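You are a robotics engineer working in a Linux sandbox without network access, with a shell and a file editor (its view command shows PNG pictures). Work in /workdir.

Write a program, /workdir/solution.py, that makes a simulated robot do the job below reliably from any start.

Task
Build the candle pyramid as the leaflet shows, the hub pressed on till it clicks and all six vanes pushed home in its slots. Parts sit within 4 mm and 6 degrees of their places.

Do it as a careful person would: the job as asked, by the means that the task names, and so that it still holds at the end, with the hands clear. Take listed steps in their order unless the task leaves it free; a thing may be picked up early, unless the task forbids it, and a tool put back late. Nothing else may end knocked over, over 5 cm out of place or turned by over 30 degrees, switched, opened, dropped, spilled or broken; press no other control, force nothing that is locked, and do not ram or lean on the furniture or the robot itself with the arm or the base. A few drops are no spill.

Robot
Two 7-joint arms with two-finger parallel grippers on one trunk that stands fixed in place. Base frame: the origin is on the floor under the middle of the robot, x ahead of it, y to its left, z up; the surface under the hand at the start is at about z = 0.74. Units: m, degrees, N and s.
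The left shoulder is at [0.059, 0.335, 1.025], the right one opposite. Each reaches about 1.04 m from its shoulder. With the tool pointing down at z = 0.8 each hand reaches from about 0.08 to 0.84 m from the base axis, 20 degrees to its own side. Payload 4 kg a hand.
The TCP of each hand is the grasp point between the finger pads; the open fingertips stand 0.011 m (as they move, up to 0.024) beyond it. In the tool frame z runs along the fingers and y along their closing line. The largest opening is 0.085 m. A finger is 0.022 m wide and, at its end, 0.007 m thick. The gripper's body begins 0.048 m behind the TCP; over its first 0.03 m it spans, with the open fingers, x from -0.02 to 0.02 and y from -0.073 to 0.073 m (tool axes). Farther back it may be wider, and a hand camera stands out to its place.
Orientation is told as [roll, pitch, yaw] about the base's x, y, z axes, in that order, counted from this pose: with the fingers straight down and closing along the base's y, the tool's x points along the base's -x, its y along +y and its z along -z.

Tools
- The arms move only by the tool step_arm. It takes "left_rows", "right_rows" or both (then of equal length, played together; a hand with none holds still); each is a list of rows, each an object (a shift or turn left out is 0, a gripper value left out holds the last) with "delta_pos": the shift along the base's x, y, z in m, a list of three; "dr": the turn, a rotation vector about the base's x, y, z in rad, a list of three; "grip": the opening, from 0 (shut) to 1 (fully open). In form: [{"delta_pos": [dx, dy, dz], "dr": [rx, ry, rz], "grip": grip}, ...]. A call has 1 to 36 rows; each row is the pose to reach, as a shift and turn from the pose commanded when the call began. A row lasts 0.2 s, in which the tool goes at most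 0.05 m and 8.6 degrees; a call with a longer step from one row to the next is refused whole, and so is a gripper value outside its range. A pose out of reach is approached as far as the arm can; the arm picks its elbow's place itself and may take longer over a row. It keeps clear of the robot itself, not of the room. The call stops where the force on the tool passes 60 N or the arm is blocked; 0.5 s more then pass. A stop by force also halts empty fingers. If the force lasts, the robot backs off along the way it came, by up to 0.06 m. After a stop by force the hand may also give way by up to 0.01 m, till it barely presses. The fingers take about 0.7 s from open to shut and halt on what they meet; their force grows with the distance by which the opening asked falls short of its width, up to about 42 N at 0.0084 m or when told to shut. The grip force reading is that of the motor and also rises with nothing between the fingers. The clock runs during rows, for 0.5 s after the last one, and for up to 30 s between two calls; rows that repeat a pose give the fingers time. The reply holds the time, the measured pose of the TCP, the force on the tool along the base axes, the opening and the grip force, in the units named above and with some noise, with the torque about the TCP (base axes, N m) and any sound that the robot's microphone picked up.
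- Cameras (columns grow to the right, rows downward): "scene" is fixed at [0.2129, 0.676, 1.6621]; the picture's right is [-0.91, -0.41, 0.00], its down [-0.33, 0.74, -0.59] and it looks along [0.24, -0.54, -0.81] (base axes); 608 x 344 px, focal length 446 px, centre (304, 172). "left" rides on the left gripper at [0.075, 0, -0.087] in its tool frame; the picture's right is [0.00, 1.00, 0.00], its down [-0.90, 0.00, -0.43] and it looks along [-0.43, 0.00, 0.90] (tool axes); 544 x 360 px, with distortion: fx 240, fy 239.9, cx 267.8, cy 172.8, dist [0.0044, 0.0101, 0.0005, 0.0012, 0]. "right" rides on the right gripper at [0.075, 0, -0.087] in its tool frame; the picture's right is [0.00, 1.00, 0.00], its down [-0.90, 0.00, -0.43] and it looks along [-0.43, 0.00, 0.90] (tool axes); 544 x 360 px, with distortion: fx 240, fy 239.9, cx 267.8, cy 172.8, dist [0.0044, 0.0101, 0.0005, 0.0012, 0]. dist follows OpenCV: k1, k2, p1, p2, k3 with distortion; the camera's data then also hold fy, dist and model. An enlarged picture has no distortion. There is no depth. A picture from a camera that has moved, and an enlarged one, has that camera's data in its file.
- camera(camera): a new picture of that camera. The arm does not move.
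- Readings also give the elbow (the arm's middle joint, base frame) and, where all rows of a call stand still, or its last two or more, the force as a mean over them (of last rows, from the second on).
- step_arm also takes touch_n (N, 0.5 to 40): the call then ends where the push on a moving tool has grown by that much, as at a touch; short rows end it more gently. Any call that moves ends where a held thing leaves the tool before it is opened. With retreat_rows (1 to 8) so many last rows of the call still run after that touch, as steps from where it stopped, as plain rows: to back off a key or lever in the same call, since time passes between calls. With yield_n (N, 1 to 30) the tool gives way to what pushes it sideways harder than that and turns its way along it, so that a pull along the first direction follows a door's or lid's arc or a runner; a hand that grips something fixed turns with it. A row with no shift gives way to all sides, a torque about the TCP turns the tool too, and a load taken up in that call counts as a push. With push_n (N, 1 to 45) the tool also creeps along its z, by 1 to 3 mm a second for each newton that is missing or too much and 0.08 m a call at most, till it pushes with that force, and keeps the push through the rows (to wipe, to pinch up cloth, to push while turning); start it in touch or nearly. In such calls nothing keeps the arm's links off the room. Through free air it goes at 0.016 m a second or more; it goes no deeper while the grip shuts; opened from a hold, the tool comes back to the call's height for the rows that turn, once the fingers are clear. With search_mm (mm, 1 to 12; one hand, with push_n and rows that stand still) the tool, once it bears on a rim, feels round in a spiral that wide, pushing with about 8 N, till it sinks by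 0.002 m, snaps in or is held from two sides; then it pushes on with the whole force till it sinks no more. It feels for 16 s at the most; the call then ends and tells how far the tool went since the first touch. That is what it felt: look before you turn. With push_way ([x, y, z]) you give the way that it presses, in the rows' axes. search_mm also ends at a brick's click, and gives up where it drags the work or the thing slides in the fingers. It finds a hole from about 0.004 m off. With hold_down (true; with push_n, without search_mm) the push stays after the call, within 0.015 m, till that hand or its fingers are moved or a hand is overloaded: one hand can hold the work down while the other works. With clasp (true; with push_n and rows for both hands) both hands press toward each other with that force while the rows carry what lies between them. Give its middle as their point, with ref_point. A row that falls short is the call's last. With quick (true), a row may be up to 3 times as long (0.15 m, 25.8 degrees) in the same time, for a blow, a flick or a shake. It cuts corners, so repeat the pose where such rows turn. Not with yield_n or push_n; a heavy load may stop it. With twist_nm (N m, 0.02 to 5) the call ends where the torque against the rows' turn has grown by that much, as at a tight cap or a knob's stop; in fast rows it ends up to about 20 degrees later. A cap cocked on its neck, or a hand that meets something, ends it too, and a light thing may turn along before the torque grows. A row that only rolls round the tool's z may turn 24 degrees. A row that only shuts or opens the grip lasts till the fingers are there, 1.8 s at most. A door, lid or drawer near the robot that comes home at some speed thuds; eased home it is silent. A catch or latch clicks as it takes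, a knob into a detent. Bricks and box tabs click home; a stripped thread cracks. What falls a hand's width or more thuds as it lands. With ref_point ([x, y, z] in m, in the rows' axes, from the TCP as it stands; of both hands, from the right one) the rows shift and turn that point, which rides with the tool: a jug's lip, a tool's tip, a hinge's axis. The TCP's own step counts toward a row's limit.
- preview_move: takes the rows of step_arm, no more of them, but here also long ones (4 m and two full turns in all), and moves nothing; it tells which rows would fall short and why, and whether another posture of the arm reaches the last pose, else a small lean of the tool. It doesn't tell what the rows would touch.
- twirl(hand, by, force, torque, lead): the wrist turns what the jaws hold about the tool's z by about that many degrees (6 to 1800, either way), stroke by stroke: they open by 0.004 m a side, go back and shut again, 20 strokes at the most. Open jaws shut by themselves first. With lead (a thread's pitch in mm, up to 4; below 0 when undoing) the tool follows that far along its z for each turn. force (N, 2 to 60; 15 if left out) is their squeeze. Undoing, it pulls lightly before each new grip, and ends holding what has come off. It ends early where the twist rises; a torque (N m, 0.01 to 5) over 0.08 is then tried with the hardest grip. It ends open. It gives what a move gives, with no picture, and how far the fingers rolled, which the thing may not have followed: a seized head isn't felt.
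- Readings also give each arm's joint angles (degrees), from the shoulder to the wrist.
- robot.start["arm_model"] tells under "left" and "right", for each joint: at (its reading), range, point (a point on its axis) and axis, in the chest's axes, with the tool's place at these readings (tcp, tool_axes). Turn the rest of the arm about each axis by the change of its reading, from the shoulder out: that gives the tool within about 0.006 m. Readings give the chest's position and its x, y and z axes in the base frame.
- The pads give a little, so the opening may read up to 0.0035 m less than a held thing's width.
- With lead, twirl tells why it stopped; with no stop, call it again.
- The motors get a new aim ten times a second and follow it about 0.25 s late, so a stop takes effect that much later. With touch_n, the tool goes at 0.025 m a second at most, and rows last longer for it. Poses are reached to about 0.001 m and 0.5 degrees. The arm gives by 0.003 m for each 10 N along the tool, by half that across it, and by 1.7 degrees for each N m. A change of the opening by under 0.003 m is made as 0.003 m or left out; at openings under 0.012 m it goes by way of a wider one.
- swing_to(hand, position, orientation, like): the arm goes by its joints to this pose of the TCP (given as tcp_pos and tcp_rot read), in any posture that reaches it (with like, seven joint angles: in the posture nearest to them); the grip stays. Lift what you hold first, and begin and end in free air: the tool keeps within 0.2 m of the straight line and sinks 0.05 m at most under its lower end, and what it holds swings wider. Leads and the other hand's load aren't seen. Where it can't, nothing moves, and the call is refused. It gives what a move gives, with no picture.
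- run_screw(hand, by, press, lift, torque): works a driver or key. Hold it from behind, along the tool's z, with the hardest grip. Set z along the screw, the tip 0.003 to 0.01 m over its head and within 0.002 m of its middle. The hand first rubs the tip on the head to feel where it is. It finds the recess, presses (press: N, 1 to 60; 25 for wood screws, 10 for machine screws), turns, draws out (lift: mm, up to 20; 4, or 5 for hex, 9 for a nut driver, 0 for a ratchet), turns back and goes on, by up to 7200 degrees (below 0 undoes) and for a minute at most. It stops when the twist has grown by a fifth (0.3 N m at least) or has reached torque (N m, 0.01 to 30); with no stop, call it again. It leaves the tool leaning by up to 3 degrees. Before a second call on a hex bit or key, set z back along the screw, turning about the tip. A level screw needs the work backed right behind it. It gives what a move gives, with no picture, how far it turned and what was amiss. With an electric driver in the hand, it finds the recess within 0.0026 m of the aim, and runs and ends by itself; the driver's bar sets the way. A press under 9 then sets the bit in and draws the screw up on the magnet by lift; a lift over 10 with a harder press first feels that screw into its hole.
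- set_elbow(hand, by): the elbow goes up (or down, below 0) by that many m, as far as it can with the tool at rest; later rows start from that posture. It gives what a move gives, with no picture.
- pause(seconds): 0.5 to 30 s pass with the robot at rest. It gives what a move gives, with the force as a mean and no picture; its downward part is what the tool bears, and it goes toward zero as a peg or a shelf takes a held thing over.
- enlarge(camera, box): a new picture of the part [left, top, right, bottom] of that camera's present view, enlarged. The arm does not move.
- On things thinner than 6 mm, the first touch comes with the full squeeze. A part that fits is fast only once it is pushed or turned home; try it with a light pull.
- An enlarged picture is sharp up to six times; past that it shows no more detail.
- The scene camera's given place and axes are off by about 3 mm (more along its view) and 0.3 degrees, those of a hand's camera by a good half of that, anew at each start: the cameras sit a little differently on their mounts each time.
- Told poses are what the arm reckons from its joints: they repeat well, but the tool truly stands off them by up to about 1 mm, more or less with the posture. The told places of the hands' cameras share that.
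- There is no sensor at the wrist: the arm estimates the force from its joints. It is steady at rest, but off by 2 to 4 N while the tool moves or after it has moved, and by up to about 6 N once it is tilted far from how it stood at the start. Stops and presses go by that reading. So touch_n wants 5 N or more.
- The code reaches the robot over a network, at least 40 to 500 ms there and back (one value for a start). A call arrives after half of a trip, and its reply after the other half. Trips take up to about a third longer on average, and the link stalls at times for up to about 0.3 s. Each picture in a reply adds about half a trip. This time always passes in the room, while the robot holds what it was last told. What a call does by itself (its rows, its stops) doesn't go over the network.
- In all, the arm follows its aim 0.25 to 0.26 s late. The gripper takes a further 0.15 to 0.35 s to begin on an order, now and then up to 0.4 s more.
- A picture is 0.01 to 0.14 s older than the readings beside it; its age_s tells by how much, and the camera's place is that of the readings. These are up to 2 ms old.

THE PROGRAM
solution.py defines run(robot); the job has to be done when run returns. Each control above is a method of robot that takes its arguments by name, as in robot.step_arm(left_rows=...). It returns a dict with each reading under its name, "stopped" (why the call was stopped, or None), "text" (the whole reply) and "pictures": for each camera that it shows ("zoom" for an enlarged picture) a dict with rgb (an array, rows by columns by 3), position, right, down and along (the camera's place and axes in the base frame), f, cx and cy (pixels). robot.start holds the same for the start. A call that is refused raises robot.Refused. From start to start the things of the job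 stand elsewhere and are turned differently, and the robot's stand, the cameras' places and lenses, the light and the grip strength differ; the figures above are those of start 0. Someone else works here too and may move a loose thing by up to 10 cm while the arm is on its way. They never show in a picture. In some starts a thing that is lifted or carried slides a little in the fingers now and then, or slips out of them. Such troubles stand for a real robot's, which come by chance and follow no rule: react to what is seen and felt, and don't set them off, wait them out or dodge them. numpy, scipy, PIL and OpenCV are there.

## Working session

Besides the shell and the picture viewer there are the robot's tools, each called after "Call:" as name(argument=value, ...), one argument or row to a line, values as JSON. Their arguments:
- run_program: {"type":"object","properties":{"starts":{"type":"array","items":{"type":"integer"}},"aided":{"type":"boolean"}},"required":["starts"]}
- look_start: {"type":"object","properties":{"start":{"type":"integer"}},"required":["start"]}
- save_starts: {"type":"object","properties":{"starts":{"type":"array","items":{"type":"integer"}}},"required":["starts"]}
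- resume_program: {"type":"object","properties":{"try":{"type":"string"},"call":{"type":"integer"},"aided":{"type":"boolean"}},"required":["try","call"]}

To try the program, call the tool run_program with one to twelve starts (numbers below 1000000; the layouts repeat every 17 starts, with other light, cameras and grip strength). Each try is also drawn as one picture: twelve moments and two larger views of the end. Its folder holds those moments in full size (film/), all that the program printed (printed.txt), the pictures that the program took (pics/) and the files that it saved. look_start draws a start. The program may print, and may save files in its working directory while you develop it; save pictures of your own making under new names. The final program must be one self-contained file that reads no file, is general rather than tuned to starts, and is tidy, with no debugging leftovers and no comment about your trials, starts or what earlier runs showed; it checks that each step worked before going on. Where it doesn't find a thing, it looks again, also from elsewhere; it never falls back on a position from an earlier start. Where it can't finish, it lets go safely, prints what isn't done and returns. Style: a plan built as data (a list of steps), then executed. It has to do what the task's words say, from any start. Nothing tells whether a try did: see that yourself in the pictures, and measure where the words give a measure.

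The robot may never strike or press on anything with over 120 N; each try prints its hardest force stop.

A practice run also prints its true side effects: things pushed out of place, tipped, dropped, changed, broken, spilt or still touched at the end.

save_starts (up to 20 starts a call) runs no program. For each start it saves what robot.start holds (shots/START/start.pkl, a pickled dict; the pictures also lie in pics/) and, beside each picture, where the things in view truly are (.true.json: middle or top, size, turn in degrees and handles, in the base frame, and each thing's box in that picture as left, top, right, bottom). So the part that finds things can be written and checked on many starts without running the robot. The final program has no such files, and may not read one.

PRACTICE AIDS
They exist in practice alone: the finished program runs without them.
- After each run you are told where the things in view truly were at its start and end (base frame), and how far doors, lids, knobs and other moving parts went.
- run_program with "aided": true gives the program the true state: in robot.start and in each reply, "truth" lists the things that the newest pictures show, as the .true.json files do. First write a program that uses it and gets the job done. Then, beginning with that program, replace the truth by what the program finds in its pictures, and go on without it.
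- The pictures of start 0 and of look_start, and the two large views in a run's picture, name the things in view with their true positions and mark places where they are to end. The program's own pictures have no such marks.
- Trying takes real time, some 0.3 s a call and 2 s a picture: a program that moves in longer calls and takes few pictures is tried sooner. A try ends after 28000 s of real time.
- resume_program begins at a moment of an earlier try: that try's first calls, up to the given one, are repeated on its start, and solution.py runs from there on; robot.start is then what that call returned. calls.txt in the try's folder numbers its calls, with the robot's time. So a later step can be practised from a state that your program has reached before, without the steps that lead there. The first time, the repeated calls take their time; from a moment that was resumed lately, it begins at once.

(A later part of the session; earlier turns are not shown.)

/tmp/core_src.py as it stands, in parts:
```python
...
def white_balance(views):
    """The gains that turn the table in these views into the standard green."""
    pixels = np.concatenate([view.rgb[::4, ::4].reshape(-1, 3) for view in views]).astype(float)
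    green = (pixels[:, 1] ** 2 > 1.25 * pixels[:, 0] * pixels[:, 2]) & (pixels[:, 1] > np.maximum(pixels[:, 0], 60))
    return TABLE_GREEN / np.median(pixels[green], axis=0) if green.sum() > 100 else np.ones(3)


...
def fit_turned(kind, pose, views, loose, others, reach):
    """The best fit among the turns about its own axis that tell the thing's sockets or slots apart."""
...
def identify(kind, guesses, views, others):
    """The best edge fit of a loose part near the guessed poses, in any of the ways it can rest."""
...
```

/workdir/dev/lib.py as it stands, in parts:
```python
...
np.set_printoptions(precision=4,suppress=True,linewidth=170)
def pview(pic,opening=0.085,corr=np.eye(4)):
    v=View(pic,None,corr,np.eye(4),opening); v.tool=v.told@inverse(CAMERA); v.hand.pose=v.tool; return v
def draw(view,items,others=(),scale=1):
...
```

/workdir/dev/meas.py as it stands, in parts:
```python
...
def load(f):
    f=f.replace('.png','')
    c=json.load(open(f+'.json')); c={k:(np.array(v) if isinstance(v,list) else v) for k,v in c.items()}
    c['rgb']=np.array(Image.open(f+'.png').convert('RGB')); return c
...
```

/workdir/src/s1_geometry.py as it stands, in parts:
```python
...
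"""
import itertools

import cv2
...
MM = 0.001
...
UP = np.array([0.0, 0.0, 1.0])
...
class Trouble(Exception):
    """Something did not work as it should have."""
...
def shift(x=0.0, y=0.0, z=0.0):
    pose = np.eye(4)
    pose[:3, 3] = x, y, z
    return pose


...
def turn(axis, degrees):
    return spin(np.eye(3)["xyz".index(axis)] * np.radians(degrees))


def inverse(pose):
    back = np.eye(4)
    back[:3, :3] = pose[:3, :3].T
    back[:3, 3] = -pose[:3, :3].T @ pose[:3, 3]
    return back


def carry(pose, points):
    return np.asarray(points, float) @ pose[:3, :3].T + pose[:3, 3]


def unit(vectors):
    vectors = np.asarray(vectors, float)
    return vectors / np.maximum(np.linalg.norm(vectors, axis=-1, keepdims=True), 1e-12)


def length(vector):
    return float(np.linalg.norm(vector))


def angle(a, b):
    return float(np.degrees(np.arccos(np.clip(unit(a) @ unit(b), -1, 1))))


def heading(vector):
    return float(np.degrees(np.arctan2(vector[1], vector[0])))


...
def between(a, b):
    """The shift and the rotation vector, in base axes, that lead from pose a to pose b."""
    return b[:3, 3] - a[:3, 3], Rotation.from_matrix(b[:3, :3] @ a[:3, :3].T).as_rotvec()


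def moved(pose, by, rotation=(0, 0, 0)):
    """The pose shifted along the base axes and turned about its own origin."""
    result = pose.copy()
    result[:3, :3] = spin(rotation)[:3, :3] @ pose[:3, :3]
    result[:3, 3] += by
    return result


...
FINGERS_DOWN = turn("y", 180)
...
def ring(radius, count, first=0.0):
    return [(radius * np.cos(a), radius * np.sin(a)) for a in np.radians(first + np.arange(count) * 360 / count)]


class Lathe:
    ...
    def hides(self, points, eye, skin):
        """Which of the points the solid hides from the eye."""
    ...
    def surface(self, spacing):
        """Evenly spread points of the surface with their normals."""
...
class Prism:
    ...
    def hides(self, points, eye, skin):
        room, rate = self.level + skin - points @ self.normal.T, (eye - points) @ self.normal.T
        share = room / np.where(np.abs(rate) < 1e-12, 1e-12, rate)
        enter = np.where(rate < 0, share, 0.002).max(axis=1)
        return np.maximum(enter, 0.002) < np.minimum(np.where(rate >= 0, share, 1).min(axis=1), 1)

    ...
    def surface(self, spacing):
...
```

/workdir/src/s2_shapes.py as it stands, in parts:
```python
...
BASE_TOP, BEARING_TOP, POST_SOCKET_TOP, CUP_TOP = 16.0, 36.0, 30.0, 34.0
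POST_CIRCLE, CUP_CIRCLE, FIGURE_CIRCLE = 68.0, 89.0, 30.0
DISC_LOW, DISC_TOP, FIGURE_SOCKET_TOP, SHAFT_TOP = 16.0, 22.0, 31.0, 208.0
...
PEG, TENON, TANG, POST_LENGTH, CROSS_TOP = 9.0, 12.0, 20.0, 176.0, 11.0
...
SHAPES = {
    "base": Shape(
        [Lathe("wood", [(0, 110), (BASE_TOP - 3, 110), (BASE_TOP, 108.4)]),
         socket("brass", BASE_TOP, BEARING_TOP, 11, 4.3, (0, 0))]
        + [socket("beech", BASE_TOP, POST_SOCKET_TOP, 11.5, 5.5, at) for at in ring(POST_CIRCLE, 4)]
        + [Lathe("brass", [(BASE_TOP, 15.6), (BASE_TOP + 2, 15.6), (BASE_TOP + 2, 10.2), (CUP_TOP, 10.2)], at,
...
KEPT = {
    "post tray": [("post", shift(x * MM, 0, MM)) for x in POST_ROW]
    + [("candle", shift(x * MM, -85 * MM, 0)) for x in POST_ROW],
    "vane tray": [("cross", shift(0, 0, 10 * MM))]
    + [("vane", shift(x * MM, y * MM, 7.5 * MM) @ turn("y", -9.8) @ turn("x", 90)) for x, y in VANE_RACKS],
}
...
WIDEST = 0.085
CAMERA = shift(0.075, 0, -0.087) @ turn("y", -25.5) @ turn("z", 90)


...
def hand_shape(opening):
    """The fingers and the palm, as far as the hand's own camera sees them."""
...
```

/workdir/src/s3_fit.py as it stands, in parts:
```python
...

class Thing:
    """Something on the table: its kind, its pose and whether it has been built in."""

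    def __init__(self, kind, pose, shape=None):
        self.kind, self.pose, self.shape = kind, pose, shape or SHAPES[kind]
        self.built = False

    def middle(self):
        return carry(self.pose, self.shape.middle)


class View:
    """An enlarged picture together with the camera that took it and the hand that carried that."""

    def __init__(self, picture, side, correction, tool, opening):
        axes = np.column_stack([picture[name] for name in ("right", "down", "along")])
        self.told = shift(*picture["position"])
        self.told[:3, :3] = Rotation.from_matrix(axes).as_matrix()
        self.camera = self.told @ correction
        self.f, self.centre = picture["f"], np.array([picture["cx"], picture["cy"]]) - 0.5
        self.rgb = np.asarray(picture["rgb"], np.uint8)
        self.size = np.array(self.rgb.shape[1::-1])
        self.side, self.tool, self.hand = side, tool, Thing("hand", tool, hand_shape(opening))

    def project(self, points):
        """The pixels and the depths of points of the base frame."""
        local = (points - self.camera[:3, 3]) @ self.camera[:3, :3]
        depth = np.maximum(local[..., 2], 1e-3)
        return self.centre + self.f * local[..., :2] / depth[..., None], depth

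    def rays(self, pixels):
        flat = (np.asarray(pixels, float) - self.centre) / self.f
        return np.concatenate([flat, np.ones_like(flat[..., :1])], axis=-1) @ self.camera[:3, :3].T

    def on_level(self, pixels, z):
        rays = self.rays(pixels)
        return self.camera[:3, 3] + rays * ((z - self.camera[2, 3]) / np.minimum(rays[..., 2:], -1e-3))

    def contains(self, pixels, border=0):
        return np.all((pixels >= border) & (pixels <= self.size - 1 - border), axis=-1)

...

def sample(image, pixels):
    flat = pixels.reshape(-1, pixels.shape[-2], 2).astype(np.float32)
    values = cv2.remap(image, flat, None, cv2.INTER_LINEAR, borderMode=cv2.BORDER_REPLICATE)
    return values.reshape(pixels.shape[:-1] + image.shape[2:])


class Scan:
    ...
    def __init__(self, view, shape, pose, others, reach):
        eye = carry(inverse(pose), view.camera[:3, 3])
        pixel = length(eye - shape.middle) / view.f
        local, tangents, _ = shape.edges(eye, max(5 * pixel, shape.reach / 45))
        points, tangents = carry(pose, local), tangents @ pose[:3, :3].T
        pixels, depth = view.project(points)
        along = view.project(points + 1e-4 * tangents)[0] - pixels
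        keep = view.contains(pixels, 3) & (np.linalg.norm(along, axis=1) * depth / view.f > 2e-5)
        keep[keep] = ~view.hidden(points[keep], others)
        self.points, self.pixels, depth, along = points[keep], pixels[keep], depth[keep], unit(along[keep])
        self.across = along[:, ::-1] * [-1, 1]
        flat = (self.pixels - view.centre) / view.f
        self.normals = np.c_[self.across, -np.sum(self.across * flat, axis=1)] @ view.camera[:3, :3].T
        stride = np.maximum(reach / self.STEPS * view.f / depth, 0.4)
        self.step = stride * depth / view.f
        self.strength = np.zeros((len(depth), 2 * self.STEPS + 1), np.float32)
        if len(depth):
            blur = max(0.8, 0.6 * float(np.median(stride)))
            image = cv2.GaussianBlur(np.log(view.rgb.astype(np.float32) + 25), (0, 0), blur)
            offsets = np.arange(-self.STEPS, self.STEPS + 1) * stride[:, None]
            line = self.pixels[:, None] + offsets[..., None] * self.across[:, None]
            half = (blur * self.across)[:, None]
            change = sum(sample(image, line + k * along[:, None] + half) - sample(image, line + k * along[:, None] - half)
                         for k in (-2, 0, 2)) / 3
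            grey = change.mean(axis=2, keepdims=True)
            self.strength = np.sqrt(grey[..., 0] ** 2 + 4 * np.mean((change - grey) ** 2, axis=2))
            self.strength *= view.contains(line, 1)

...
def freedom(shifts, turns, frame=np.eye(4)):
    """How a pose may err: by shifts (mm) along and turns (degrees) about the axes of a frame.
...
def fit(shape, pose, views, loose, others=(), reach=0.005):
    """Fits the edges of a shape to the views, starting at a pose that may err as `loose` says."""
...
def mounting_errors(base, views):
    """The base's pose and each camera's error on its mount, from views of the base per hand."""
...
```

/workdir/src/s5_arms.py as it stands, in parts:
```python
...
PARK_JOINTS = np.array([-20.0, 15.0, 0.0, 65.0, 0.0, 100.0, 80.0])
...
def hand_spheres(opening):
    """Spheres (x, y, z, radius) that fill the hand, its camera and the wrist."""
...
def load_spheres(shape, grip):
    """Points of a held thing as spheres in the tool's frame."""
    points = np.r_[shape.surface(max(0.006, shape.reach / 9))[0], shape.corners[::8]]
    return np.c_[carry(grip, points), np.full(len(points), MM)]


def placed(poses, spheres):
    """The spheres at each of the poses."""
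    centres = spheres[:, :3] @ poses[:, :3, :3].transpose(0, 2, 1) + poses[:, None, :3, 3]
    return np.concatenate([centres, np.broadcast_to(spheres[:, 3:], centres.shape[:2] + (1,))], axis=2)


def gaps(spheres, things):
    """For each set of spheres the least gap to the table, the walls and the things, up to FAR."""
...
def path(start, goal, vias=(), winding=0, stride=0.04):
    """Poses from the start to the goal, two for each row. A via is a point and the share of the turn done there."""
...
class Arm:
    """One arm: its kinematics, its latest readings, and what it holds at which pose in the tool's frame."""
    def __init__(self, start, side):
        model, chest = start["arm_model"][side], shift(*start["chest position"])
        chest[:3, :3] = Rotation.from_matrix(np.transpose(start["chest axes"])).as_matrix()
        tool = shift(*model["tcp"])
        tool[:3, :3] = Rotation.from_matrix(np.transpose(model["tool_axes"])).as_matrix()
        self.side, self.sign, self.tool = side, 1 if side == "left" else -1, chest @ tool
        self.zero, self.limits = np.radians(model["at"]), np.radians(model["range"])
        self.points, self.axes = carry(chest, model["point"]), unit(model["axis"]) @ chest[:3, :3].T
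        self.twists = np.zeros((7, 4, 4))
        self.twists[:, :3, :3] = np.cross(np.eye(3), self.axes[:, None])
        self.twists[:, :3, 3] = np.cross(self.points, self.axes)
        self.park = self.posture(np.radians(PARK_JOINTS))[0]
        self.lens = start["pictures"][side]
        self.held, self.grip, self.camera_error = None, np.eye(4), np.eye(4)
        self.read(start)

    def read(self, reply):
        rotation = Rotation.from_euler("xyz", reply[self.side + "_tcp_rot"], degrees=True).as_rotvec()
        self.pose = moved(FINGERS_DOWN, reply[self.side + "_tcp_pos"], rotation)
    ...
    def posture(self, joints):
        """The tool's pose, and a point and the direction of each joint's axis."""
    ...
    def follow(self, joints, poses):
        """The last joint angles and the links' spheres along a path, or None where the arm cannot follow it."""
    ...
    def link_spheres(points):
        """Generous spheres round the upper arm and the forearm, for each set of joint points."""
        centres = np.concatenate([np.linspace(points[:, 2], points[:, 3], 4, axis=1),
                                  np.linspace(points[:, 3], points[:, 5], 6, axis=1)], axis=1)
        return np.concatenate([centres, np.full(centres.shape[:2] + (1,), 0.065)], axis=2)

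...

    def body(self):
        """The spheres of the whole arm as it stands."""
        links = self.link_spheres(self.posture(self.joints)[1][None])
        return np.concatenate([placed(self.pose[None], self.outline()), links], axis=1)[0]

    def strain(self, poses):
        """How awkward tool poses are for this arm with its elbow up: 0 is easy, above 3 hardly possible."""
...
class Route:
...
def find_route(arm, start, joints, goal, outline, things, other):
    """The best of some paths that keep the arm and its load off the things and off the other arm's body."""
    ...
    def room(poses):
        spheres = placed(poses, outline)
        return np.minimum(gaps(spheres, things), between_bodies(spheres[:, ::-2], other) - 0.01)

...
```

```bash
cd /workdir && python3 - <<'E'
p='src/s2_shapes.py'; s=open(p).read()
s=s.replace('''CAMERA = shift(0.075, 0, -0.087) @ turn("y", -25.5) @ turn("z", 90)\n''','')
open(p,'w').write(s)
p='dev/lib.py'; s=open(p).read()
s=s.replace("def pview(","CAMERA = shift(0.075, 0, -0.087) @ turn('y', -25.5) @ turn('z', 90)\ndef pview(")
open(p,'w').write(s)
p='src/s3_fit.py'; s=open(p).read()
a=s.index('class Thing:'); b=s.index('def sample(')
s=s[:a]+'''class Thing:
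    """Something on the table: its kind, its pose, what carries it, and whether it has been built in."""

    def __init__(self, kind, pose, shape=None, host=None):
        self.kind, self.pose, self.shape, self.host = kind, pose, shape or SHAPES[kind], host
        self.built, self.sure = False, True

    def middle(self):
        return carry(self.pose, self.shape.middle)

    def corners(self):
        return carry(self.pose, self.shape.corners)


def camera_pose(picture):
    axes = np.column_stack([picture[name] for name in ("right", "down", "along")])
    return moved(np.eye(4), picture["position"], Rotation.from_matrix(axes).as_rotvec())


def hidden(points, eye, things):
    """Which of the points lie behind one of the things."""
    behind, sight = np.zeros(len(points), bool), unit(points - eye)
    for thing in things:
        offset = thing.middle() - eye
        near = ~behind & (offset @ offset - (sight @ offset) ** 2 < thing.shape.reach ** 2)
        if near.any():
            back, skin = inverse(thing.pose), 4e-4 * (thing.kind == "hand")
            behind[near] = thing.shape.hides(carry(back, points[near] - sight[near] * 0.002), carry(back, eye), skin)
    return behind


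class View:
    """An enlarged picture together with the camera that took it and the hand that carried that."""

    def __init__(self, picture, side, correction, tool, opening):
        self.told = camera_pose(picture)
        self.camera = self.told @ correction
        self.f, self.centre = picture["f"], np.array([picture["cx"], picture["cy"]]) - 0.5
        self.rgb = np.asarray(picture["rgb"], np.uint8)
        self.size = np.array(self.rgb.shape[1::-1])
        self.side, self.opening, self.hand = side, opening, Thing("hand", tool, hand_shape(opening))

    def project(self, points):
        """The pixels and the depths of points of the base frame."""
        local = (points - self.camera[:3, 3]) @ self.camera[:3, :3]
        depth = np.maximum(local[..., 2], 1e-3)
        return self.centre + self.f * local[..., :2] / depth[..., None], depth

    def on_level(self, pixels, z):
        """Where the rays of the pixels meet a level."""
        rays = np.c_[(pixels - self.centre) / self.f, np.ones(len(pixels))] @ self.camera[:3, :3].T
        return self.camera[:3, 3] + rays * ((z - self.camera[2, 3]) / np.minimum(rays[:, 2:], -1e-3))

    def contains(self, pixels, border):
        return np.all((pixels >= border) & (pixels <= self.size - 1 - border), axis=-1)


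'''+s[b:]
s=s.replace("keep[keep] = ~view.hidden(points[keep], others)","keep[keep] = ~hidden(points[keep], view.camera[:3, 3], [view.hand, *others])")
open(p,'w').write(s)
p='src/s5_arms.py'; s=open(p).read()
s=s.replace('''        self.lens = start["pictures"][side]
        self.held, self.grip, self.camera_error = None, np.eye(4), np.eye(4)
        self.read(start)
''','''        self.held, self.grip, self.camera_error = None, np.eye(4), np.eye(4)
        self.read(start)
        self.lens = start["pictures"][side]
        self.mount = inverse(self.pose) @ camera_pose(self.lens)
''')
open(p,'w').write(s)
p='dev/lib.py'; s=open(p).read()
s=s.replace("v.tool=v.told@inverse(CAMERA); v.hand.pose=v.tool;","v.hand.pose=v.told@inverse(CAMERA);")
open(p,'w').write(s)
E
cat > src/s6_cell.py <<'E'


# ---------------------------------------------------------------- moving and looking

# Places of the left camera for a look over the whole table (x, y, z, yaw, lean); the right one mirrors them.
SURVEY = [(0.48, 0.55, 1.22, 90, 25), (0.48, 0.2, 1.22, 90, 25), (0.54, 0.25, 1.2, 30, 5), (0.33, 0.22, 1.22, 0, 5)]
# Yaw and lean of the looks at the base from which the cameras' errors on their mounts are found.
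CALIBRATION = [(0, 0), (90, 35), (120, 0), (240, 0)]
FURNITURE = ("leaflet", "post tray", "vane tray", "base")
SEEN = 0.35


def leaning(yaw, lean):
    """The tool's orientation at that yaw, with the fingers leant toward the camera's side."""
    return turn("z", yaw) @ FINGERS_DOWN @ turn("y", lean)


def backed(pose, distance):
    """The tool drawn back along its fingers."""
    return pose @ shift(0, 0, -distance)


class Cell:
    """The two arms, and the things on the table as far as they have been seen."""

    def __init__(self, robot):
        self.robot = robot
        self.arms = [Arm(robot.start, side) for side in ("left", "right")]
        self.things, self.gains = [], {}

    def call(self, name, **arguments):
        try:
            reply = getattr(self.robot, name)(**arguments)
        except self.robot.Refused as refusal:
            raise Trouble(f"{name} was refused: {refusal}") from None
        for arm in self.arms:
            arm.read(reply)
        return reply

    def other(self, arm):
        return self.arms[arm is self.arms[0]]

    def first(self, kind):
        return next(thing for thing in self.things if thing.kind == kind)

    def without(self, *things):
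        return [thing for thing in self.things if thing not in things]

    def relocate(self, thing, pose):
        """Moves a thing in the model, with all that it carries."""
        change, thing.pose = pose @ inverse(thing.pose), pose
        for rider in self.things:
            if rider.host is thing:
                self.relocate(rider, change @ rider.pose)

    # ---- moving

    def step(self, moves, **options):
        """One call of rows, given as poses for each arm that moves."""
        rows = {arm.side + "_rows": [dict(zip(("delta_pos", "dr"), np.array(between(arm.pose, pose)).tolist()))
                                     for pose in poses] for arm, poses in moves.items()}
        return self.call("step_arm", **rows, **options)

    def play(self, arm, poses):
        """Follows a path through free air."""
        poses = [*poses[1::2], poses[-1]]
        for first in range(0, len(poses), 21):
            chunk = poses[first:first + 21]
            stop = self.step({arm: chunk})["stopped"]
            by, rotation = between(arm.pose, chunk[-1])
            if stop or length(by) > 0.008 or length(rotation) > 0.06:
                raise Trouble(f"the {arm.side} hand did not get through: {stop}")

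    def slide(self, arm, goal, stride=0.015, **options):
        """Goes straight to a pose nearby, and tells whether something stopped the hand."""
        return bool(self.step({arm: [*path(arm.pose, goal, stride=stride)[1::2], goal]}, **options)["stopped"])

    def route(self, arm, goal):
        return find_route(arm, arm.pose, arm.joints, goal, arm.outline(), self.without(arm.held), self.other(arm).body())

    def travel(self, arm, goal):
        route = self.route(arm, goal)
        if not route:
            raise Trouble(f"the {arm.side} hand finds no free way")
        self.play(arm, route.poses)

    def set_fingers(self, arm, opening):
        self.call("step_arm", **{arm.side + "_rows": [{"grip": float(min(opening / WIDEST, 1))}]})

    def park(self, arm):
        """Takes the hand out of the way, and the arm back to a posture that leaves all joints room."""
        if length(arm.pose[:3, 3] - arm.park[:3, 3]) > 0.01:
            goals = [arm.park, moved(arm.pose, arm.park[:3, 3] - arm.pose[:3, 3]), moved(arm.pose, UP * (1.12 - arm.pose[2, 3]))]
            route = next(filter(None, (self.route(arm, goal) for goal in goals)), None)
            if not route:
                raise Trouble(f"the {arm.side} hand finds no way out")
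            self.play(arm, route.poses)
        if np.abs(np.degrees(arm.joints) - PARK_JOINTS).max() > 25:
            self.swing_home(arm)

    def swing_home(self, arm):
        angles = Rotation.from_matrix((arm.park @ FINGERS_DOWN)[:3, :3]).as_euler("xyz", degrees=True)
        self.call("swing_to", hand=arm.side, position=arm.park[:3, 3].tolist(), orientation=angles.tolist(),
                  like=PARK_JOINTS.tolist())

    # ---- looking

    def look(self, arm, points=None):
        """A picture of the hand's camera, enlarged round the points."""
        size = np.array(arm.lens["rgb"].shape[1::-1])
        low, high = np.zeros(2), size
        if points is not None:
            local = carry(inverse(arm.pose @ arm.mount), points)
            pixels = np.clip([arm.lens["cx"], arm.lens["cy"]] + arm.lens["f"] * local[:, :2] / local[:, 2:].clip(0.02), 0, size)
            span = size * np.clip(np.max((np.ptp(pixels, axis=0) + 24) / size), 1 / 6, 1)
            low = np.clip((pixels.min(axis=0) + pixels.max(axis=0) - span) / 2, 0, size - span)
            high = low + span
        reply = self.call("enlarge", camera=arm.side, box=[int(round(edge)) for edge in (*low, *high)])
        return View(reply["pictures"]["zoom"], arm.side, arm.camera_error, arm.pose, arm.opening)

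    def aimed(self, arm, target, distance, yaw, lean):
        """The tool's pose from which the camera sees the target clear of the fingers."""
        camera = leaning(yaw, lean) @ arm.mount
        return moved(leaning(yaw, lean), target - distance * unit(camera[:3, 2] - 0.3 * camera[:3, 1]) - camera[:3, 3])

    def look_round(self, thing, margin):
        """Two close views of a thing from different sides."""
        middle, others, views = thing.middle(), self.without(thing), []
        arm = min((arm for arm in self.arms if not arm.held), key=lambda arm: length(arm.points[1] - middle))
        self.park(self.other(arm))
        distances = np.array([0.17, 0.24, 0.32]) + thing.shape.reach
        poses = np.array([self.aimed(arm, middle, *setting)
                          for setting in itertools.product(distances, range(0, 360, 30), (-25, -5, 45))])
        eyes = (poses @ arm.mount)[:, :3, 3]
        spots = carry(thing.pose, thing.shape.surface(thing.shape.reach / 3)[0])
        fixed = (arm.strain(poses) + 5 * np.linalg.norm(eyes - middle, axis=1)
                 + 100 * (gaps(placed(poses, arm.outline()), self.things) < 0.025))
        for k in np.argsort(fixed)[:60]:
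            fixed[k] += 4 * hidden(spots, eyes[k], others).mean()
        for _ in range(2):
            costs = fixed + [length(between(arm.pose, pose)[1]) / 3 for pose in poses]
            for view in views:
                costs += 8 * (unit(eyes - middle) @ unit(view.camera[:3, 3] - middle) - 0.75).clip(0) / 0.25
            route = next(filter(None, (self.route(arm, poses[k]) for k in np.argsort(costs)[:12])), None)
            if not route:
                raise Trouble(f"no camera gets near the {thing.kind}")
            self.play(arm, route.poses)
            views.append(self.look(arm, np.concatenate([thing.corners() + offset for offset in np.r_[np.eye(3), -np.eye(3)] * margin])))
        return views

    def overview(self):
        """Wide views of the whole table by each hand that is free."""
        views = []
        for arm in self.arms:
            self.park(arm)
        for arm in self.arms:
            if not arm.held:
                self.set_fingers(arm, WIDEST)
                own = []
                for x, y, z, yaw, lean in SURVEY:
                    pose = leaning(arm.sign * yaw, lean)
                    route = self.route(arm, moved(pose, [x, arm.sign * y, z] - (pose @ arm.mount)[:3, 3]))
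                    if route:
                        self.play(arm, route.poses)
                        own.append(self.look(arm))
                self.park(arm)
                self.gains.setdefault(arm.side, white_balance(own))
                views += own
        return views

    def measure(self, thing, views, loose, reach=0.005):
        """Fits a thing anew, and tells whether it was there."""
        match = fit(thing.shape, thing.pose, views, loose, self.without(thing), reach)
        if match.quality >= SEEN:
            self.relocate(thing, match.pose)
        return match.quality >= SEEN

    def spot(self, kind, views):
        """Adds the likeliest thing of a kind that the views show and that is not known yet."""
        guesses = search(kind, views, self.gains, self.things)
        if not guesses:
            raise Trouble(f"no {kind} is to be seen")
        thing = Thing(kind, guesses[0][0])
        if kind in FURNITURE:
            fits = [fit(thing.shape, pose, views, freedom([4, 4, 0.5], [0.1, 0.1, 2], pose), self.things, 0.012)
                    for pose, _ in guesses[:6]]
            thing.pose = max(fits, key=lambda match: match.quality).pose
        thing.sure = kind in FURNITURE
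        self.things.append(thing)
        self.things += [Thing(name, thing.pose @ pose, host=thing) for name, pose in KEPT.get(kind, ())]
        return thing

    def inspect(self, thing):
        """Finds out from close by how a loose thing lies. One that is not there is struck from the model."""
        views, others = self.look_round(thing, 0.02), self.without(thing)
        guesses = [pose for pose, _ in search(thing.kind, views, self.gains, others)]
        match = guesses and identify(thing.kind, guesses, views, others)
        if not match or match.quality < SEEN:
            self.things.remove(thing)
            raise Trouble(f"the {thing.kind} is not where it was")
        thing.pose, thing.sure = match.pose, True

    def calibrate(self, views):
        """Finds each camera's error on its mount from looks at the base, and corrects the views for it."""
        base, looks = self.first("base"), {}
        for arm in self.arms:
            looks[arm.side] = []
            for yaw, lean in CALIBRATION:
                route = self.route(arm, self.aimed(arm, base.middle(), 0.38, arm.sign * yaw, lean))
                if route:
                    self.play(arm, route.poses)
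                    looks[arm.side].append(self.look(arm, base.corners()))
            self.park(arm)
        base.pose, errors = mounting_errors(base.pose, looks)
        for arm in self.arms:
            arm.camera_error = errors[arm.side]
        for view in views:
            view.camera = view.told @ errors[view.side]

    def survey(self):
        """Finds all that is on the table."""
        for arm in self.arms:
            self.slide(arm, moved(arm.pose, UP * max(1.08 - arm.pose[2, 3], 0)), stride=0.04)
            self.swing_home(arm)
        views, self.things = self.overview(), []
        for kind in (*FURNITURE, "hub", "turntable", "tree", "skep"):
            self.spot(kind, views)
        self.calibrate(views)
        for thing in self.things:
            if thing.kind in KEPT:
                self.measure(thing, views, freedom([2, 2, 0.5], [0.1, 0.1, 1], thing.pose))
E
cat > src/s7_job.py <<'E'


# ---------------------------------------------------------------- grasps and seats

Grasp = collections.namedtuple("Grasp", "pose width cost")
Step = collections.namedtuple("Step", "kind host seats depth force")


def along_axis(height, width, depth, leans, cost=0.0):
    """Grasps across a round part at a height of its axis, which lies that deep beyond the TCP."""
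    return [Grasp(backed(shift(0, 0, height * MM) @ leaning(0, lean), depth * MM), width * MM, cost + abs(lean) / 45)
            for lean in leans]


def by_faces(x, y, slope, cost=0.0):
    """A grasp of a vane by its faces, from its wide end's side and with the camera toward the tang."""
    pose = shift(x * MM, y * MM, 0) @ turn("z", -slope) @ turn("x", -90) @ FINGERS_DOWN
    return Grasp(backed(pose, 5 * MM), 3 * MM, cost)


SLANTS = (-75, -60, -45, -30, -15, 0, 15, 30, 45, 60, 75)
GRASPS = {
    "turntable": along_axis(165, 5, 10, (0, -20, 20)) + along_axis(120, 5, 14, (-60, -45, 45, 60), 1),
    "tree": along_axis(49, 32, 10, SLANTS),
    "skep": along_axis(22, 28, 14, SLANTS[2:-2]) + along_axis(22, 28, 17, (-75, -60, 60, 75)),
    "post": along_axis(144, 17, 5, (0,)) + along_axis(110, 14, 21, (-60, 60, 75, 90), 1),
    "candle": along_axis(48, 14, 10, (0, -12, -24, 12)) + along_axis(50, 14, 22, (-75, -60, 60, 75), 1),
    "cross": [Grasp(backed(shift(0, 0, 5.5 * MM) @ leaning(45, 0), depth * MM), 44 * MM, cost)
              for depth, cost in ((13, 0), (18, 1))],
    "hub": along_axis(35.5, 16, 14, (0,)) + along_axis(38, 16, 16, (-60, -45, 45, 60), 1),
    "vane": [by_faces(82, 11, 50), by_faces(82, 11, 40, 0.5), by_faces(82, 11, 60, 0.5)],
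}

ROUND = [turn("z", yaw) for yaw in range(0, 360, 15)]


def both_ends(poses, height):
    return poses + [pose @ shift(0, 0, height * MM) @ turn("x", 180) for pose in poses]


# The turns that leave the grasped place of a part as it was.
SYMMETRIES = {"post": both_ends(ROUND, POST_LENGTH), "cross": both_ends(ROUND[::6], CROSS_TOP),
              "vane": both_ends(ROUND[:1], 0)}


def round_seats(radius, count, first, height):
    return [shift(x * MM, y * MM, height * MM) for x, y in ring(radius, count, first)]


POST_FOOT = POST_SOCKET_TOP - TENON
FIGURE_SEATS = round_seats(FIGURE_CIRCLE, 2, 0, FIGURE_SOCKET_TOP - PEG)

# The leaflet's steps: the part, what takes it, its seats there, how deep it goes in, and the push that sends it home.
PLAN = [
    Step("turntable", "base", round_seats(0, 1, 0, 20), 16 * MM, 10),
    Step("tree", "turntable", FIGURE_SEATS, PEG * MM, 10),
    Step("skep", "turntable", FIGURE_SEATS, PEG * MM, 10),
    *4 * [Step("post", "base", round_seats(POST_CIRCLE, 4, 0, POST_FOOT), TENON * MM, 15)],
    Step("cross", "base", round_seats(0, 1, 0, POST_FOOT + POST_LENGTH - TENON), 48 * MM, 15),
    *4 * [Step("candle", "base", round_seats(CUP_CIRCLE, 4, 45, 18), 16 * MM, 10)],
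    Step("hub", "turntable", round_seats(0, 1, 0, SHAFT_TOP - 16), 16 * MM, 40),
]

APPROACH, LIFT, HOVER = 0.07, 0.035, 0.02
ROOM_TO_GRASP, ROOM_TO_LET_GO = 0.018, 0.01


def cheapest_clear(arm, tools, costs, openings, ways_out, things):
    """Yields the indices and costs of tool poses at which the hand is clear, as well as on its ways out."""
    costs = costs + arm.strain(tools)
    order = [k for k in np.argsort(costs) if costs[k] < 12]
    for first in range(0, len(order), 60):
        batch = order[first:first + 60]
        spheres = np.concatenate([placed(np.array([tools[k], *ways_out(k)]), hand_spheres(openings[k])) for k in batch])
        gap = gaps(spheres, things).reshape(len(batch), -1).min(axis=1)
        found = sorted(zip(costs[batch] + 2 * (1 - gap / 0.008).clip(0), batch, gap))
        yield from ((k, cost) for cost, k, room in found if room > 0.0005)


class Builder(Cell):
    """Picks the parts up and builds them in."""

    def free_seats(self, step):
        host = self.first(step.host)
        taken = [thing.pose[:3, 3] for thing in self.things if thing.built and thing.host is host and thing.kind != "turntable"]
        return [seat for seat in step.seats if all(length((host.pose @ seat)[:3, 3] - place) > 0.008 for place in taken)]

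    def placements(self, arm, step, part, grasp):
        """Yields the seats, with their costs, at which the hand is clear while it holds the part so."""
        turns = {"turntable": ROUND[::6], "hub": ROUND[::4]}.get(step.kind) or SYMMETRIES.get(step.kind, ROUND)
        seats = np.array([seat @ own for seat in self.free_seats(step) for own in turns])
        tools = self.first(step.host).pose @ seats @ grasp.pose

        def ways_out(k):
            return [moved(tools[k], UP * (step.depth + HOVER) * share) for share in (0.5, 1)] + [
                backed(tools[k], APPROACH * share) for share in (0.3, 0.6, 1)]

        openings = np.full(len(tools), grasp.width + ROOM_TO_LET_GO)
        for k, cost in cheapest_clear(arm, tools, np.zeros(len(tools)), openings, ways_out, self.without(part)):
            yield seats[k], cost

    def way_to_seat(self, arm, step, part, grasp, start, joints, other):
        """The seat for a part held so, and the route to the pose in front of it."""
        outline = np.r_[hand_spheres(grasp.width), load_spheres(part.shape, inverse(grasp.pose))]
        for seat, cost in itertools.islice(self.placements(arm, step, part, grasp), 6):
            tool = self.first(step.host).pose @ seat @ grasp.pose
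            hover = moved(tool, UP * (step.depth + HOVER))
            route = find_route(arm, start, joints, hover, outline, self.without(part), other)
            if route and self.can_follow(arm, route.joints, [hover, tool, backed(tool, APPROACH)]):
                return seat, route, cost + route.cost
        return None

    def can_follow(self, arm, joints, corners):
        """The joint angles after straight moves from corner to corner, if the arm can make them."""
        followed = arm.follow(joints, np.concatenate([path(a, b) for a, b in zip(corners, corners[1:])]))
        return followed if followed and gaps(followed[1], self.things).min() > 0 else None

    def pick_plans(self, arm, step, parts):
        """Yields ways to grasp one of the parts from which it can also be built in."""
        turns, options = SYMMETRIES.get(step.kind, ROUND), []
        for grasp in GRASPS[step.kind]:
            _, cost = next(self.placements(arm, step, parts[0], grasp), (None, 20))
            options += [(part, grasp._replace(pose=own @ grasp.pose), grasp.cost + cost) for part in parts for own in turns]
        tools = np.array([part.pose @ grasp.pose for part, grasp, _ in options])
        openings = [grasp.width + ROOM_TO_GRASP for _, grasp, _ in options]
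        parked = self.other(arm).body_at(self.other(arm).park, np.radians(PARK_JOINTS))

        def ways_out(k):
            return [backed(tools[k], APPROACH * share) for share in (0.3, 0.6, 1)] + [moved(tools[k], UP * LIFT)]

        found = cheapest_clear(arm, tools, np.array([cost for *_, cost in options]), openings, ways_out, self.things)
        for k, cost in itertools.islice(found, 12):
            (part, grasp, _), near, lifted = options[k], backed(tools[k], APPROACH), moved(tools[k], UP * LIFT)
            route = find_route(arm, arm.pose, arm.joints, near, hand_spheres(openings[k]), self.things, parked)
            after = route and self.can_follow(arm, route.joints, [near, tools[k], lifted])
            onward = after and self.way_to_seat(arm, step, part, grasp, lifted, after[0], parked)
            if onward:
                yield cost + route.cost + onward[2], arm, part, grasp

    def fetch(self, step):
        """Picks up a part for the step, and returns the arm that holds it."""
        parts = [thing for thing in self.things if thing.kind == step.kind and not thing.built]
        parts = parts or [self.spot(step.kind, self.overview())]
        for part in parts:
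            if not part.sure:
                self.inspect(part)
        plans = [plan for arm in self.arms for plan in itertools.islice(self.pick_plans(arm, step, parts), 2)]
        if not plans:
            raise Trouble(f"no grasp of the {step.kind} is free")
        _, arm, part, grasp = min(plans, key=lambda plan: plan[0])
        self.park(self.other(arm))
        self.grasp(arm, part, grasp)
        self.slide(arm, moved(arm.pose, UP * LIFT), stride=0.008)
        self.check_hold(arm)
        return arm

    def grasp(self, arm, part, grasp):
        self.set_fingers(arm, grasp.width + ROOM_TO_GRASP)
        self.travel(arm, backed(part.pose @ grasp.pose, APPROACH))
        loose = freedom([2.5, 2.5, 1], [2, 2, 2], shift(*part.middle()))
        if not self.measure(part, [self.look(arm, part.corners())], loose, 0.007):
            part.sure = False
            raise Trouble(f"the {part.kind} is not where it was")
        tool = part.pose @ grasp.pose
        self.slide(arm, backed(tool, 0.6 * APPROACH))
        if self.slide(arm, tool, touch_n=10) and length(arm.pose[:3, 3] - tool[:3, 3]) > 0.003:
            part.sure = False
            raise Trouble(f"something is in the way of the fingers at the {part.kind}")
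        self.set_fingers(arm, 0)
        arm.held, arm.grip, arm.width, part.host = part, inverse(grasp.pose), grasp.width, None
        self.check_hold(arm)

    def check_hold(self, arm):
        if not max(arm.width - 0.006, 0.0012) < arm.opening < arm.width + 0.005:
            part, arm.held = arm.held, None
            self.things.remove(part)
            raise Trouble(f"the {part.kind} is not in the fingers")

    def sight(self, arm, host, seat):
        """Measures the held part and what takes it in one picture."""
        part, place = arm.held, host.pose @ seat
        around = carry(place, [(x, y, 0.01) for x, y in ring(0.04 if part.shape.reach < 0.05 else 0.08, 8)])
        views = [self.look(arm, np.r_[part.corners(), around])]
        in_hand = freedom([2.5, 0.5, 2.5], [1.5, 4, 2], backed(arm.pose, -0.012))
        if not self.measure(part, views, in_hand, 0.007):
            raise Trouble(f"the {part.kind} is not seen in the fingers")
        arm.grip = inverse(arm.pose) @ part.pose
        if not self.measure(host, views, self.play_of(host)):
            raise Trouble(f"the {host.kind} is not where it was")

    @staticmethod
    def play_of(host):
        if host.kind == "base":
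            return freedom([2, 2, 0.5], [0.1, 0.1, 1], host.pose)
        return freedom([1, 1, 0.5], [1, 1, 5], host.pose)

    def true_up(self, host):
        """Measures how the turntable leans and how it is turned."""
        views = self.look_round(host, 0.005)
        match = fit_turned(host.kind, host.pose, views, lambda pose: freedom([1, 1, 1], [2, 2, 5], pose), self.without(host), 0.008)
        if match.quality < SEEN:
            raise Trouble(f"the {host.kind} is not where it was")
        self.relocate(host, match.pose)

    def build_in(self, arm, step):
        part, host = arm.held, self.first(step.host)
        way = self.way_to_seat(arm, step, part, Grasp(inverse(arm.grip), arm.width, 0), arm.pose, arm.joints,
                               self.other(arm).body())
        if not way:
            raise Trouble(f"there is no free way for the {part.kind}")
        seat = way[0]
        self.play(arm, way[1].poses)
        self.check_hold(arm)
        self.sight(arm, host, seat)
        tool = host.pose @ seat @ inverse(arm.grip)
        out = host.pose[:3, 2]
        if step.kind == "cross":
            tip = carry(self.first("turntable").pose, UP * SHAFT_TOP * MM)
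            over = moved(tool, tip - (host.pose @ seat)[:3, 3] * [1, 1, 0] - UP * min(carry(host.pose @ seat, part.shape.corners)[:, 2]))
            self.slide(arm, moved(over, UP * 0.005))
            self.slide(arm, moved(over, -UP * 0.012), touch_n=8)
            self.slide(arm, moved(tool, out * 0.02), touch_n=8)
        else:
            self.slide(arm, moved(tool, out * (step.depth + 0.004)))
        self.slide(arm, moved(tool, -out * 0.008), stride=0.003, touch_n=8)
        note("touch", part.kind, (arm.pose[:3, 3] - tool[:3, 3]) / MM)
        self.step({arm: [arm.pose] * 8}, push_n=step.force, push_way=(-out).tolist())
        note("pushed", part.kind, (arm.pose[:3, 3] - tool[:3, 3]) / MM)
        self.sight(arm, host, seat)
        note("held at", show(inverse(host.pose @ seat) @ part.pose))
        self.set_fingers(arm, arm.width + ROOM_TO_LET_GO)
        arm.held = None
        self.slide(arm, backed(arm.pose, APPROACH))
        self.measure(part, [self.look(arm, part.corners())], freedom([1, 1, 2], [2, 2, 2], part.pose))
        note("left at", show(inverse(host.pose @ seat) @ part.pose))
        part.host, part.built = host, True

    def carry_out(self, step):
        if step.host == "turntable" or step.kind == "cross":
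            self.true_up(self.first("turntable"))
        self.build_in(self.fetch(step), step)


def run(robot):
    builder = Builder(robot)
    builder.survey()
    for step in PLAN:
        builder.carry_out(step)
E
python3 - <<'E'
p='/workdir/src/s5_arms.py'; s=open(p).read()
s=s.replace('''    def body(self):
        """The spheres of the whole arm as it stands."""
        links = self.link_spheres(self.posture(self.joints)[1][None])
        return np.concatenate([placed(self.pose[None], self.outline()), links], axis=1)[0]
''','''    def body_at(self, pose, joints):
        """The spheres of the whole arm."""
        links = self.link_spheres(self.posture(joints)[1][None])
        return np.concatenate([placed(pose[None], self.outline()), links], axis=1)[0]

    def body(self):
        return self.body_at(self.pose, self.joints)
''')
s=s.replace("self.held, self.grip, self.camera_error = None, np.eye(4), np.eye(4)","self.held, self.grip, self.width, self.camera_error = None, np.eye(4), 0.0, np.eye(4)")
open(p,'w').write(s)
p='/workdir/src/s1_geometry.py'; s=open(p).read()
s=s.replace("import itertools\n","import collections\nimport itertools\n")
open(p,'w').write(s)
E
cat > dev/wrap.py <<'E'


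# ================= dev wrapper
import pickle, time, os, traceback
np.set_printoptions(precision=2, suppress=True, linewidth=200)
_T0 = time.process_time(); _S = dict(calls=0, t=0.0, views=0, fits=[], robot=None)
def note(*a):
    with open('log.txt', 'a') as f: print(f"[{_S['calls']} {_S['t']:.0f}s c{time.process_time()-_T0:.0f}]", *a, file=f)
def show(T): return f"{T[:3,3]*1000} tilt {angle(T[:3,2],UP):.1f}@{heading(T[:3,2]):.0f} yaw {heading(T[:3,0]):.1f}"
def _kind(shape): return next((k for k, v in SHAPES.items() if v is shape), '?')
_call = Cell.call
def _logged_call(self, name, **a):
    _S['calls'] += 1
    r = _call(self, name, **a); _S['t'] = r['time']; _S['last'] = r
    if name != 'enlarge':
        sides = [s for s in ('left', 'right') if s + '_rows' in a or a.get('hand') == s]
        opts = {k: v for k, v in a.items() if not k.endswith('_rows') and k not in ('position', 'orientation', 'like', 'push_way')}
        snd = [l for l in r['text'].splitlines() if any(w in l.lower() for w in ('sound', 'click', 'thud', 'heard', 'felt', 'search'))]
        for s in sides:
            rows = a.get(s + '_rows', [])
            note('.', name, s, len(rows), rows[0].get('grip', '') if rows else '', opts or '', r[s + '_tcp_pos'], r[s + '_tcp_rot'], 'F', r[s + '_ft_force'], 'w', r[s + '_gripper_width'], 'q', np.round(r[s + '_joint angles']).astype(int), (r['stopped'] or '')[:90], *snd)
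    return r
Cell.call = _logged_call
_look = Cell.look
def _logged_look(self, arm, points=None):
    v = _look(self, arm, points); v.n = _S['calls']; v.truth = _S['last'].get('truth'); return v
Cell.look = _logged_look
def _keep(tag, kind, start, m, views, others):
    by, ro = between(start, m.pose); c = SHAPES[kind].middle
    note(tag, kind, 'q %.2f n %d' % (m.quality, m.count), 'views', [v.n for v in views], 'moved', (carry(m.pose, c) - carry(start, c)) * 1000, np.degrees(ro), '->', show(m.pose))
    _S['fits'].append(dict(tag=tag, kind=kind, start=start, pose=m.pose, q=m.quality, call=_S['calls'], others=[(t.kind, t.pose) for t in others if t.kind in SHAPES],
        views=[dict(n=v.n, side=v.side, camera=v.camera, told=v.told, f=v.f, centre=v.centre, tool=v.hand.pose, opening=v.opening) for v in views]))
_depth = [0]
def _wrapfit(name):
    f = globals()[name]
    def g(*a, **k):
        _depth[0] += 1
        try: m = f(*a, **k)
        finally: _depth[0] -= 1
        if not _depth[0]:
            if name == 'fit': _keep(name, _kind(a[0]), a[1], m, a[2], a[4] if len(a) > 4 else ())
            elif name == 'identify': _keep(name, a[0], a[1][0], m, a[2], a[3])
            elif name == 'fit_turned': _keep(name, a[0], a[1], m, a[2], a[4])
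            else: note(name, show(m[0]), {s: np.r_[e[:3, 3] * 1000, np.degrees(between(np.eye(4), e)[1])] for s, e in m[1].items()})
        return m
    globals()[name] = g
for _n in ('fit', 'identify', 'fit_turned', 'mounting_errors'): _wrapfit(_n)
_search = search
def search(kind, views, gains, known):
    r = _search(kind, views, gains, known); note('search', kind, len(r), *(['%.2f' % r[0][1], show(r[0][0])] if r else [])); return r
_Trouble_init = Trouble.__init__
def _trouble(self, *a): Exception.__init__(self, *a); note('TROUBLE', *a)
Trouble.__init__ = _trouble
def _state(b):
    ix = lambda t: b.things.index(t) if t in b.things else None
    return dict(start=_S['start'], gains=b.gains, call=_S['calls'], things=[dict(kind=t.kind, pose=t.pose, host=ix(t.host), built=t.built, sure=t.sure) for t in b.things],
                arms=[dict(held=ix(a.held), grip=a.grip, width=a.width, camera_error=a.camera_error) for a in b.arms], reading={k: v for k, v in _S['last'].items() if k not in ('pictures', 'truth')})
def _restore(b, st):
    b.gains = st['gains']; b.things = [Thing(t['kind'], t['pose']) for t in st['things']]
    for t, d in zip(b.things, st['things']): t.host, t.built, t.sure = None if d['host'] is None else b.things[d['host']], d['built'], d['sure']
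    for a, d in zip(b.arms, st['arms']):
        a.held, a.grip, a.width, a.camera_error = None if d['held'] is None else b.things[d['held']], d['grip'], d['width'], d['camera_error']; a.read(st['reading'])
_carry_out = Builder.carry_out
def _logged_step(self, step):
    pickle.dump(_state(self), open(f"state_{_S['calls']}.pkl", 'wb')); note('===== STEP', step.kind)
    if step.kind == STOP_AT: raise SystemExit
    return _carry_out(self, step)
Builder.carry_out = _logged_step
class _Proxy:
    def __init__(s, robot, start): s._r, s.start = robot, start
    def __getattr__(s, n): return getattr(s._r, n)
_run = run
def run(robot):
    global PLAN
    _S['start'] = _S['last'] = robot.start
    if RESUME:
        st = pickle.load(open(RESUME, 'rb')); _S['start'] = st['start']; _S['calls'] = st['call']; _S['last'] = st['reading']
        robot = _Proxy(robot, st['start']); Cell.survey = lambda self: _restore(self, st)
        if SKIP: PLAN = PLAN[sum(t['built'] for t in st['things']):]
    try: _run(robot)
    except SystemExit: pass
    except Exception: note(traceback.format_exc()); print(traceback.format_exc()[-400:])
    finally: pickle.dump(_S['fits'], open('fits.pkl', 'wb')); note('END')
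E
cat > build.py <<'E'
"""build.py [final] [resume=PATH] [stop=KIND] [extra=FILE]"""
import sys,glob,os
a=dict(x.split('=') if '=' in x else (x,1) for x in sys.argv[1:])
s=''.join(open(f).read() for f in sorted(glob.glob('/workdir/src/s*.py')))
if 'final' not in a:
    s+=f"\nRESUME={os.path.abspath(a['resume']) if 'resume' in a else None!r}\nSTOP_AT={a.get('stop')!r}\nSKIP=True\n"+open('/workdir/dev/wrap.py').read()
    if 'extra' in a: s+=open(a['extra']).read()
compile(s,'solution.py','exec'); open('/workdir/solution.py','w').write(s); print(len(s.splitlines()),'lines')
E
python3 build.py; cat runs/008_start17/calls.txt | head -8; ls runs/008_start17/pics | head; cat runs/008_start17/pics/002_zoom.json
```

```text
1582 lines
1 1.4 s step_arm
2 1.6 s enlarge
3 3.9 s step_arm
4 4.0 s enlarge
5 6.4 s step_arm
6 6.5 s enlarge
7 7.9 s step_arm
8 8.1 s enlarge
000_left.json
000_left.png
000_right.json
000_right.png
000_scene.json
000_scene.png
002_zoom.json
002_zoom.png
004_zoom.json
004_zoom.png
{"position": [0.3293, -0.2203, 1.2204], "right": [-0.0032, 1.0, 0.0], "down": [0.9345, 0.003, 0.3559], "along": [0.3559, 0.0012, -0.9345], "f": 240.2, "cx": 269.1, "cy": 172.2, "age_s": 0.039}
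```

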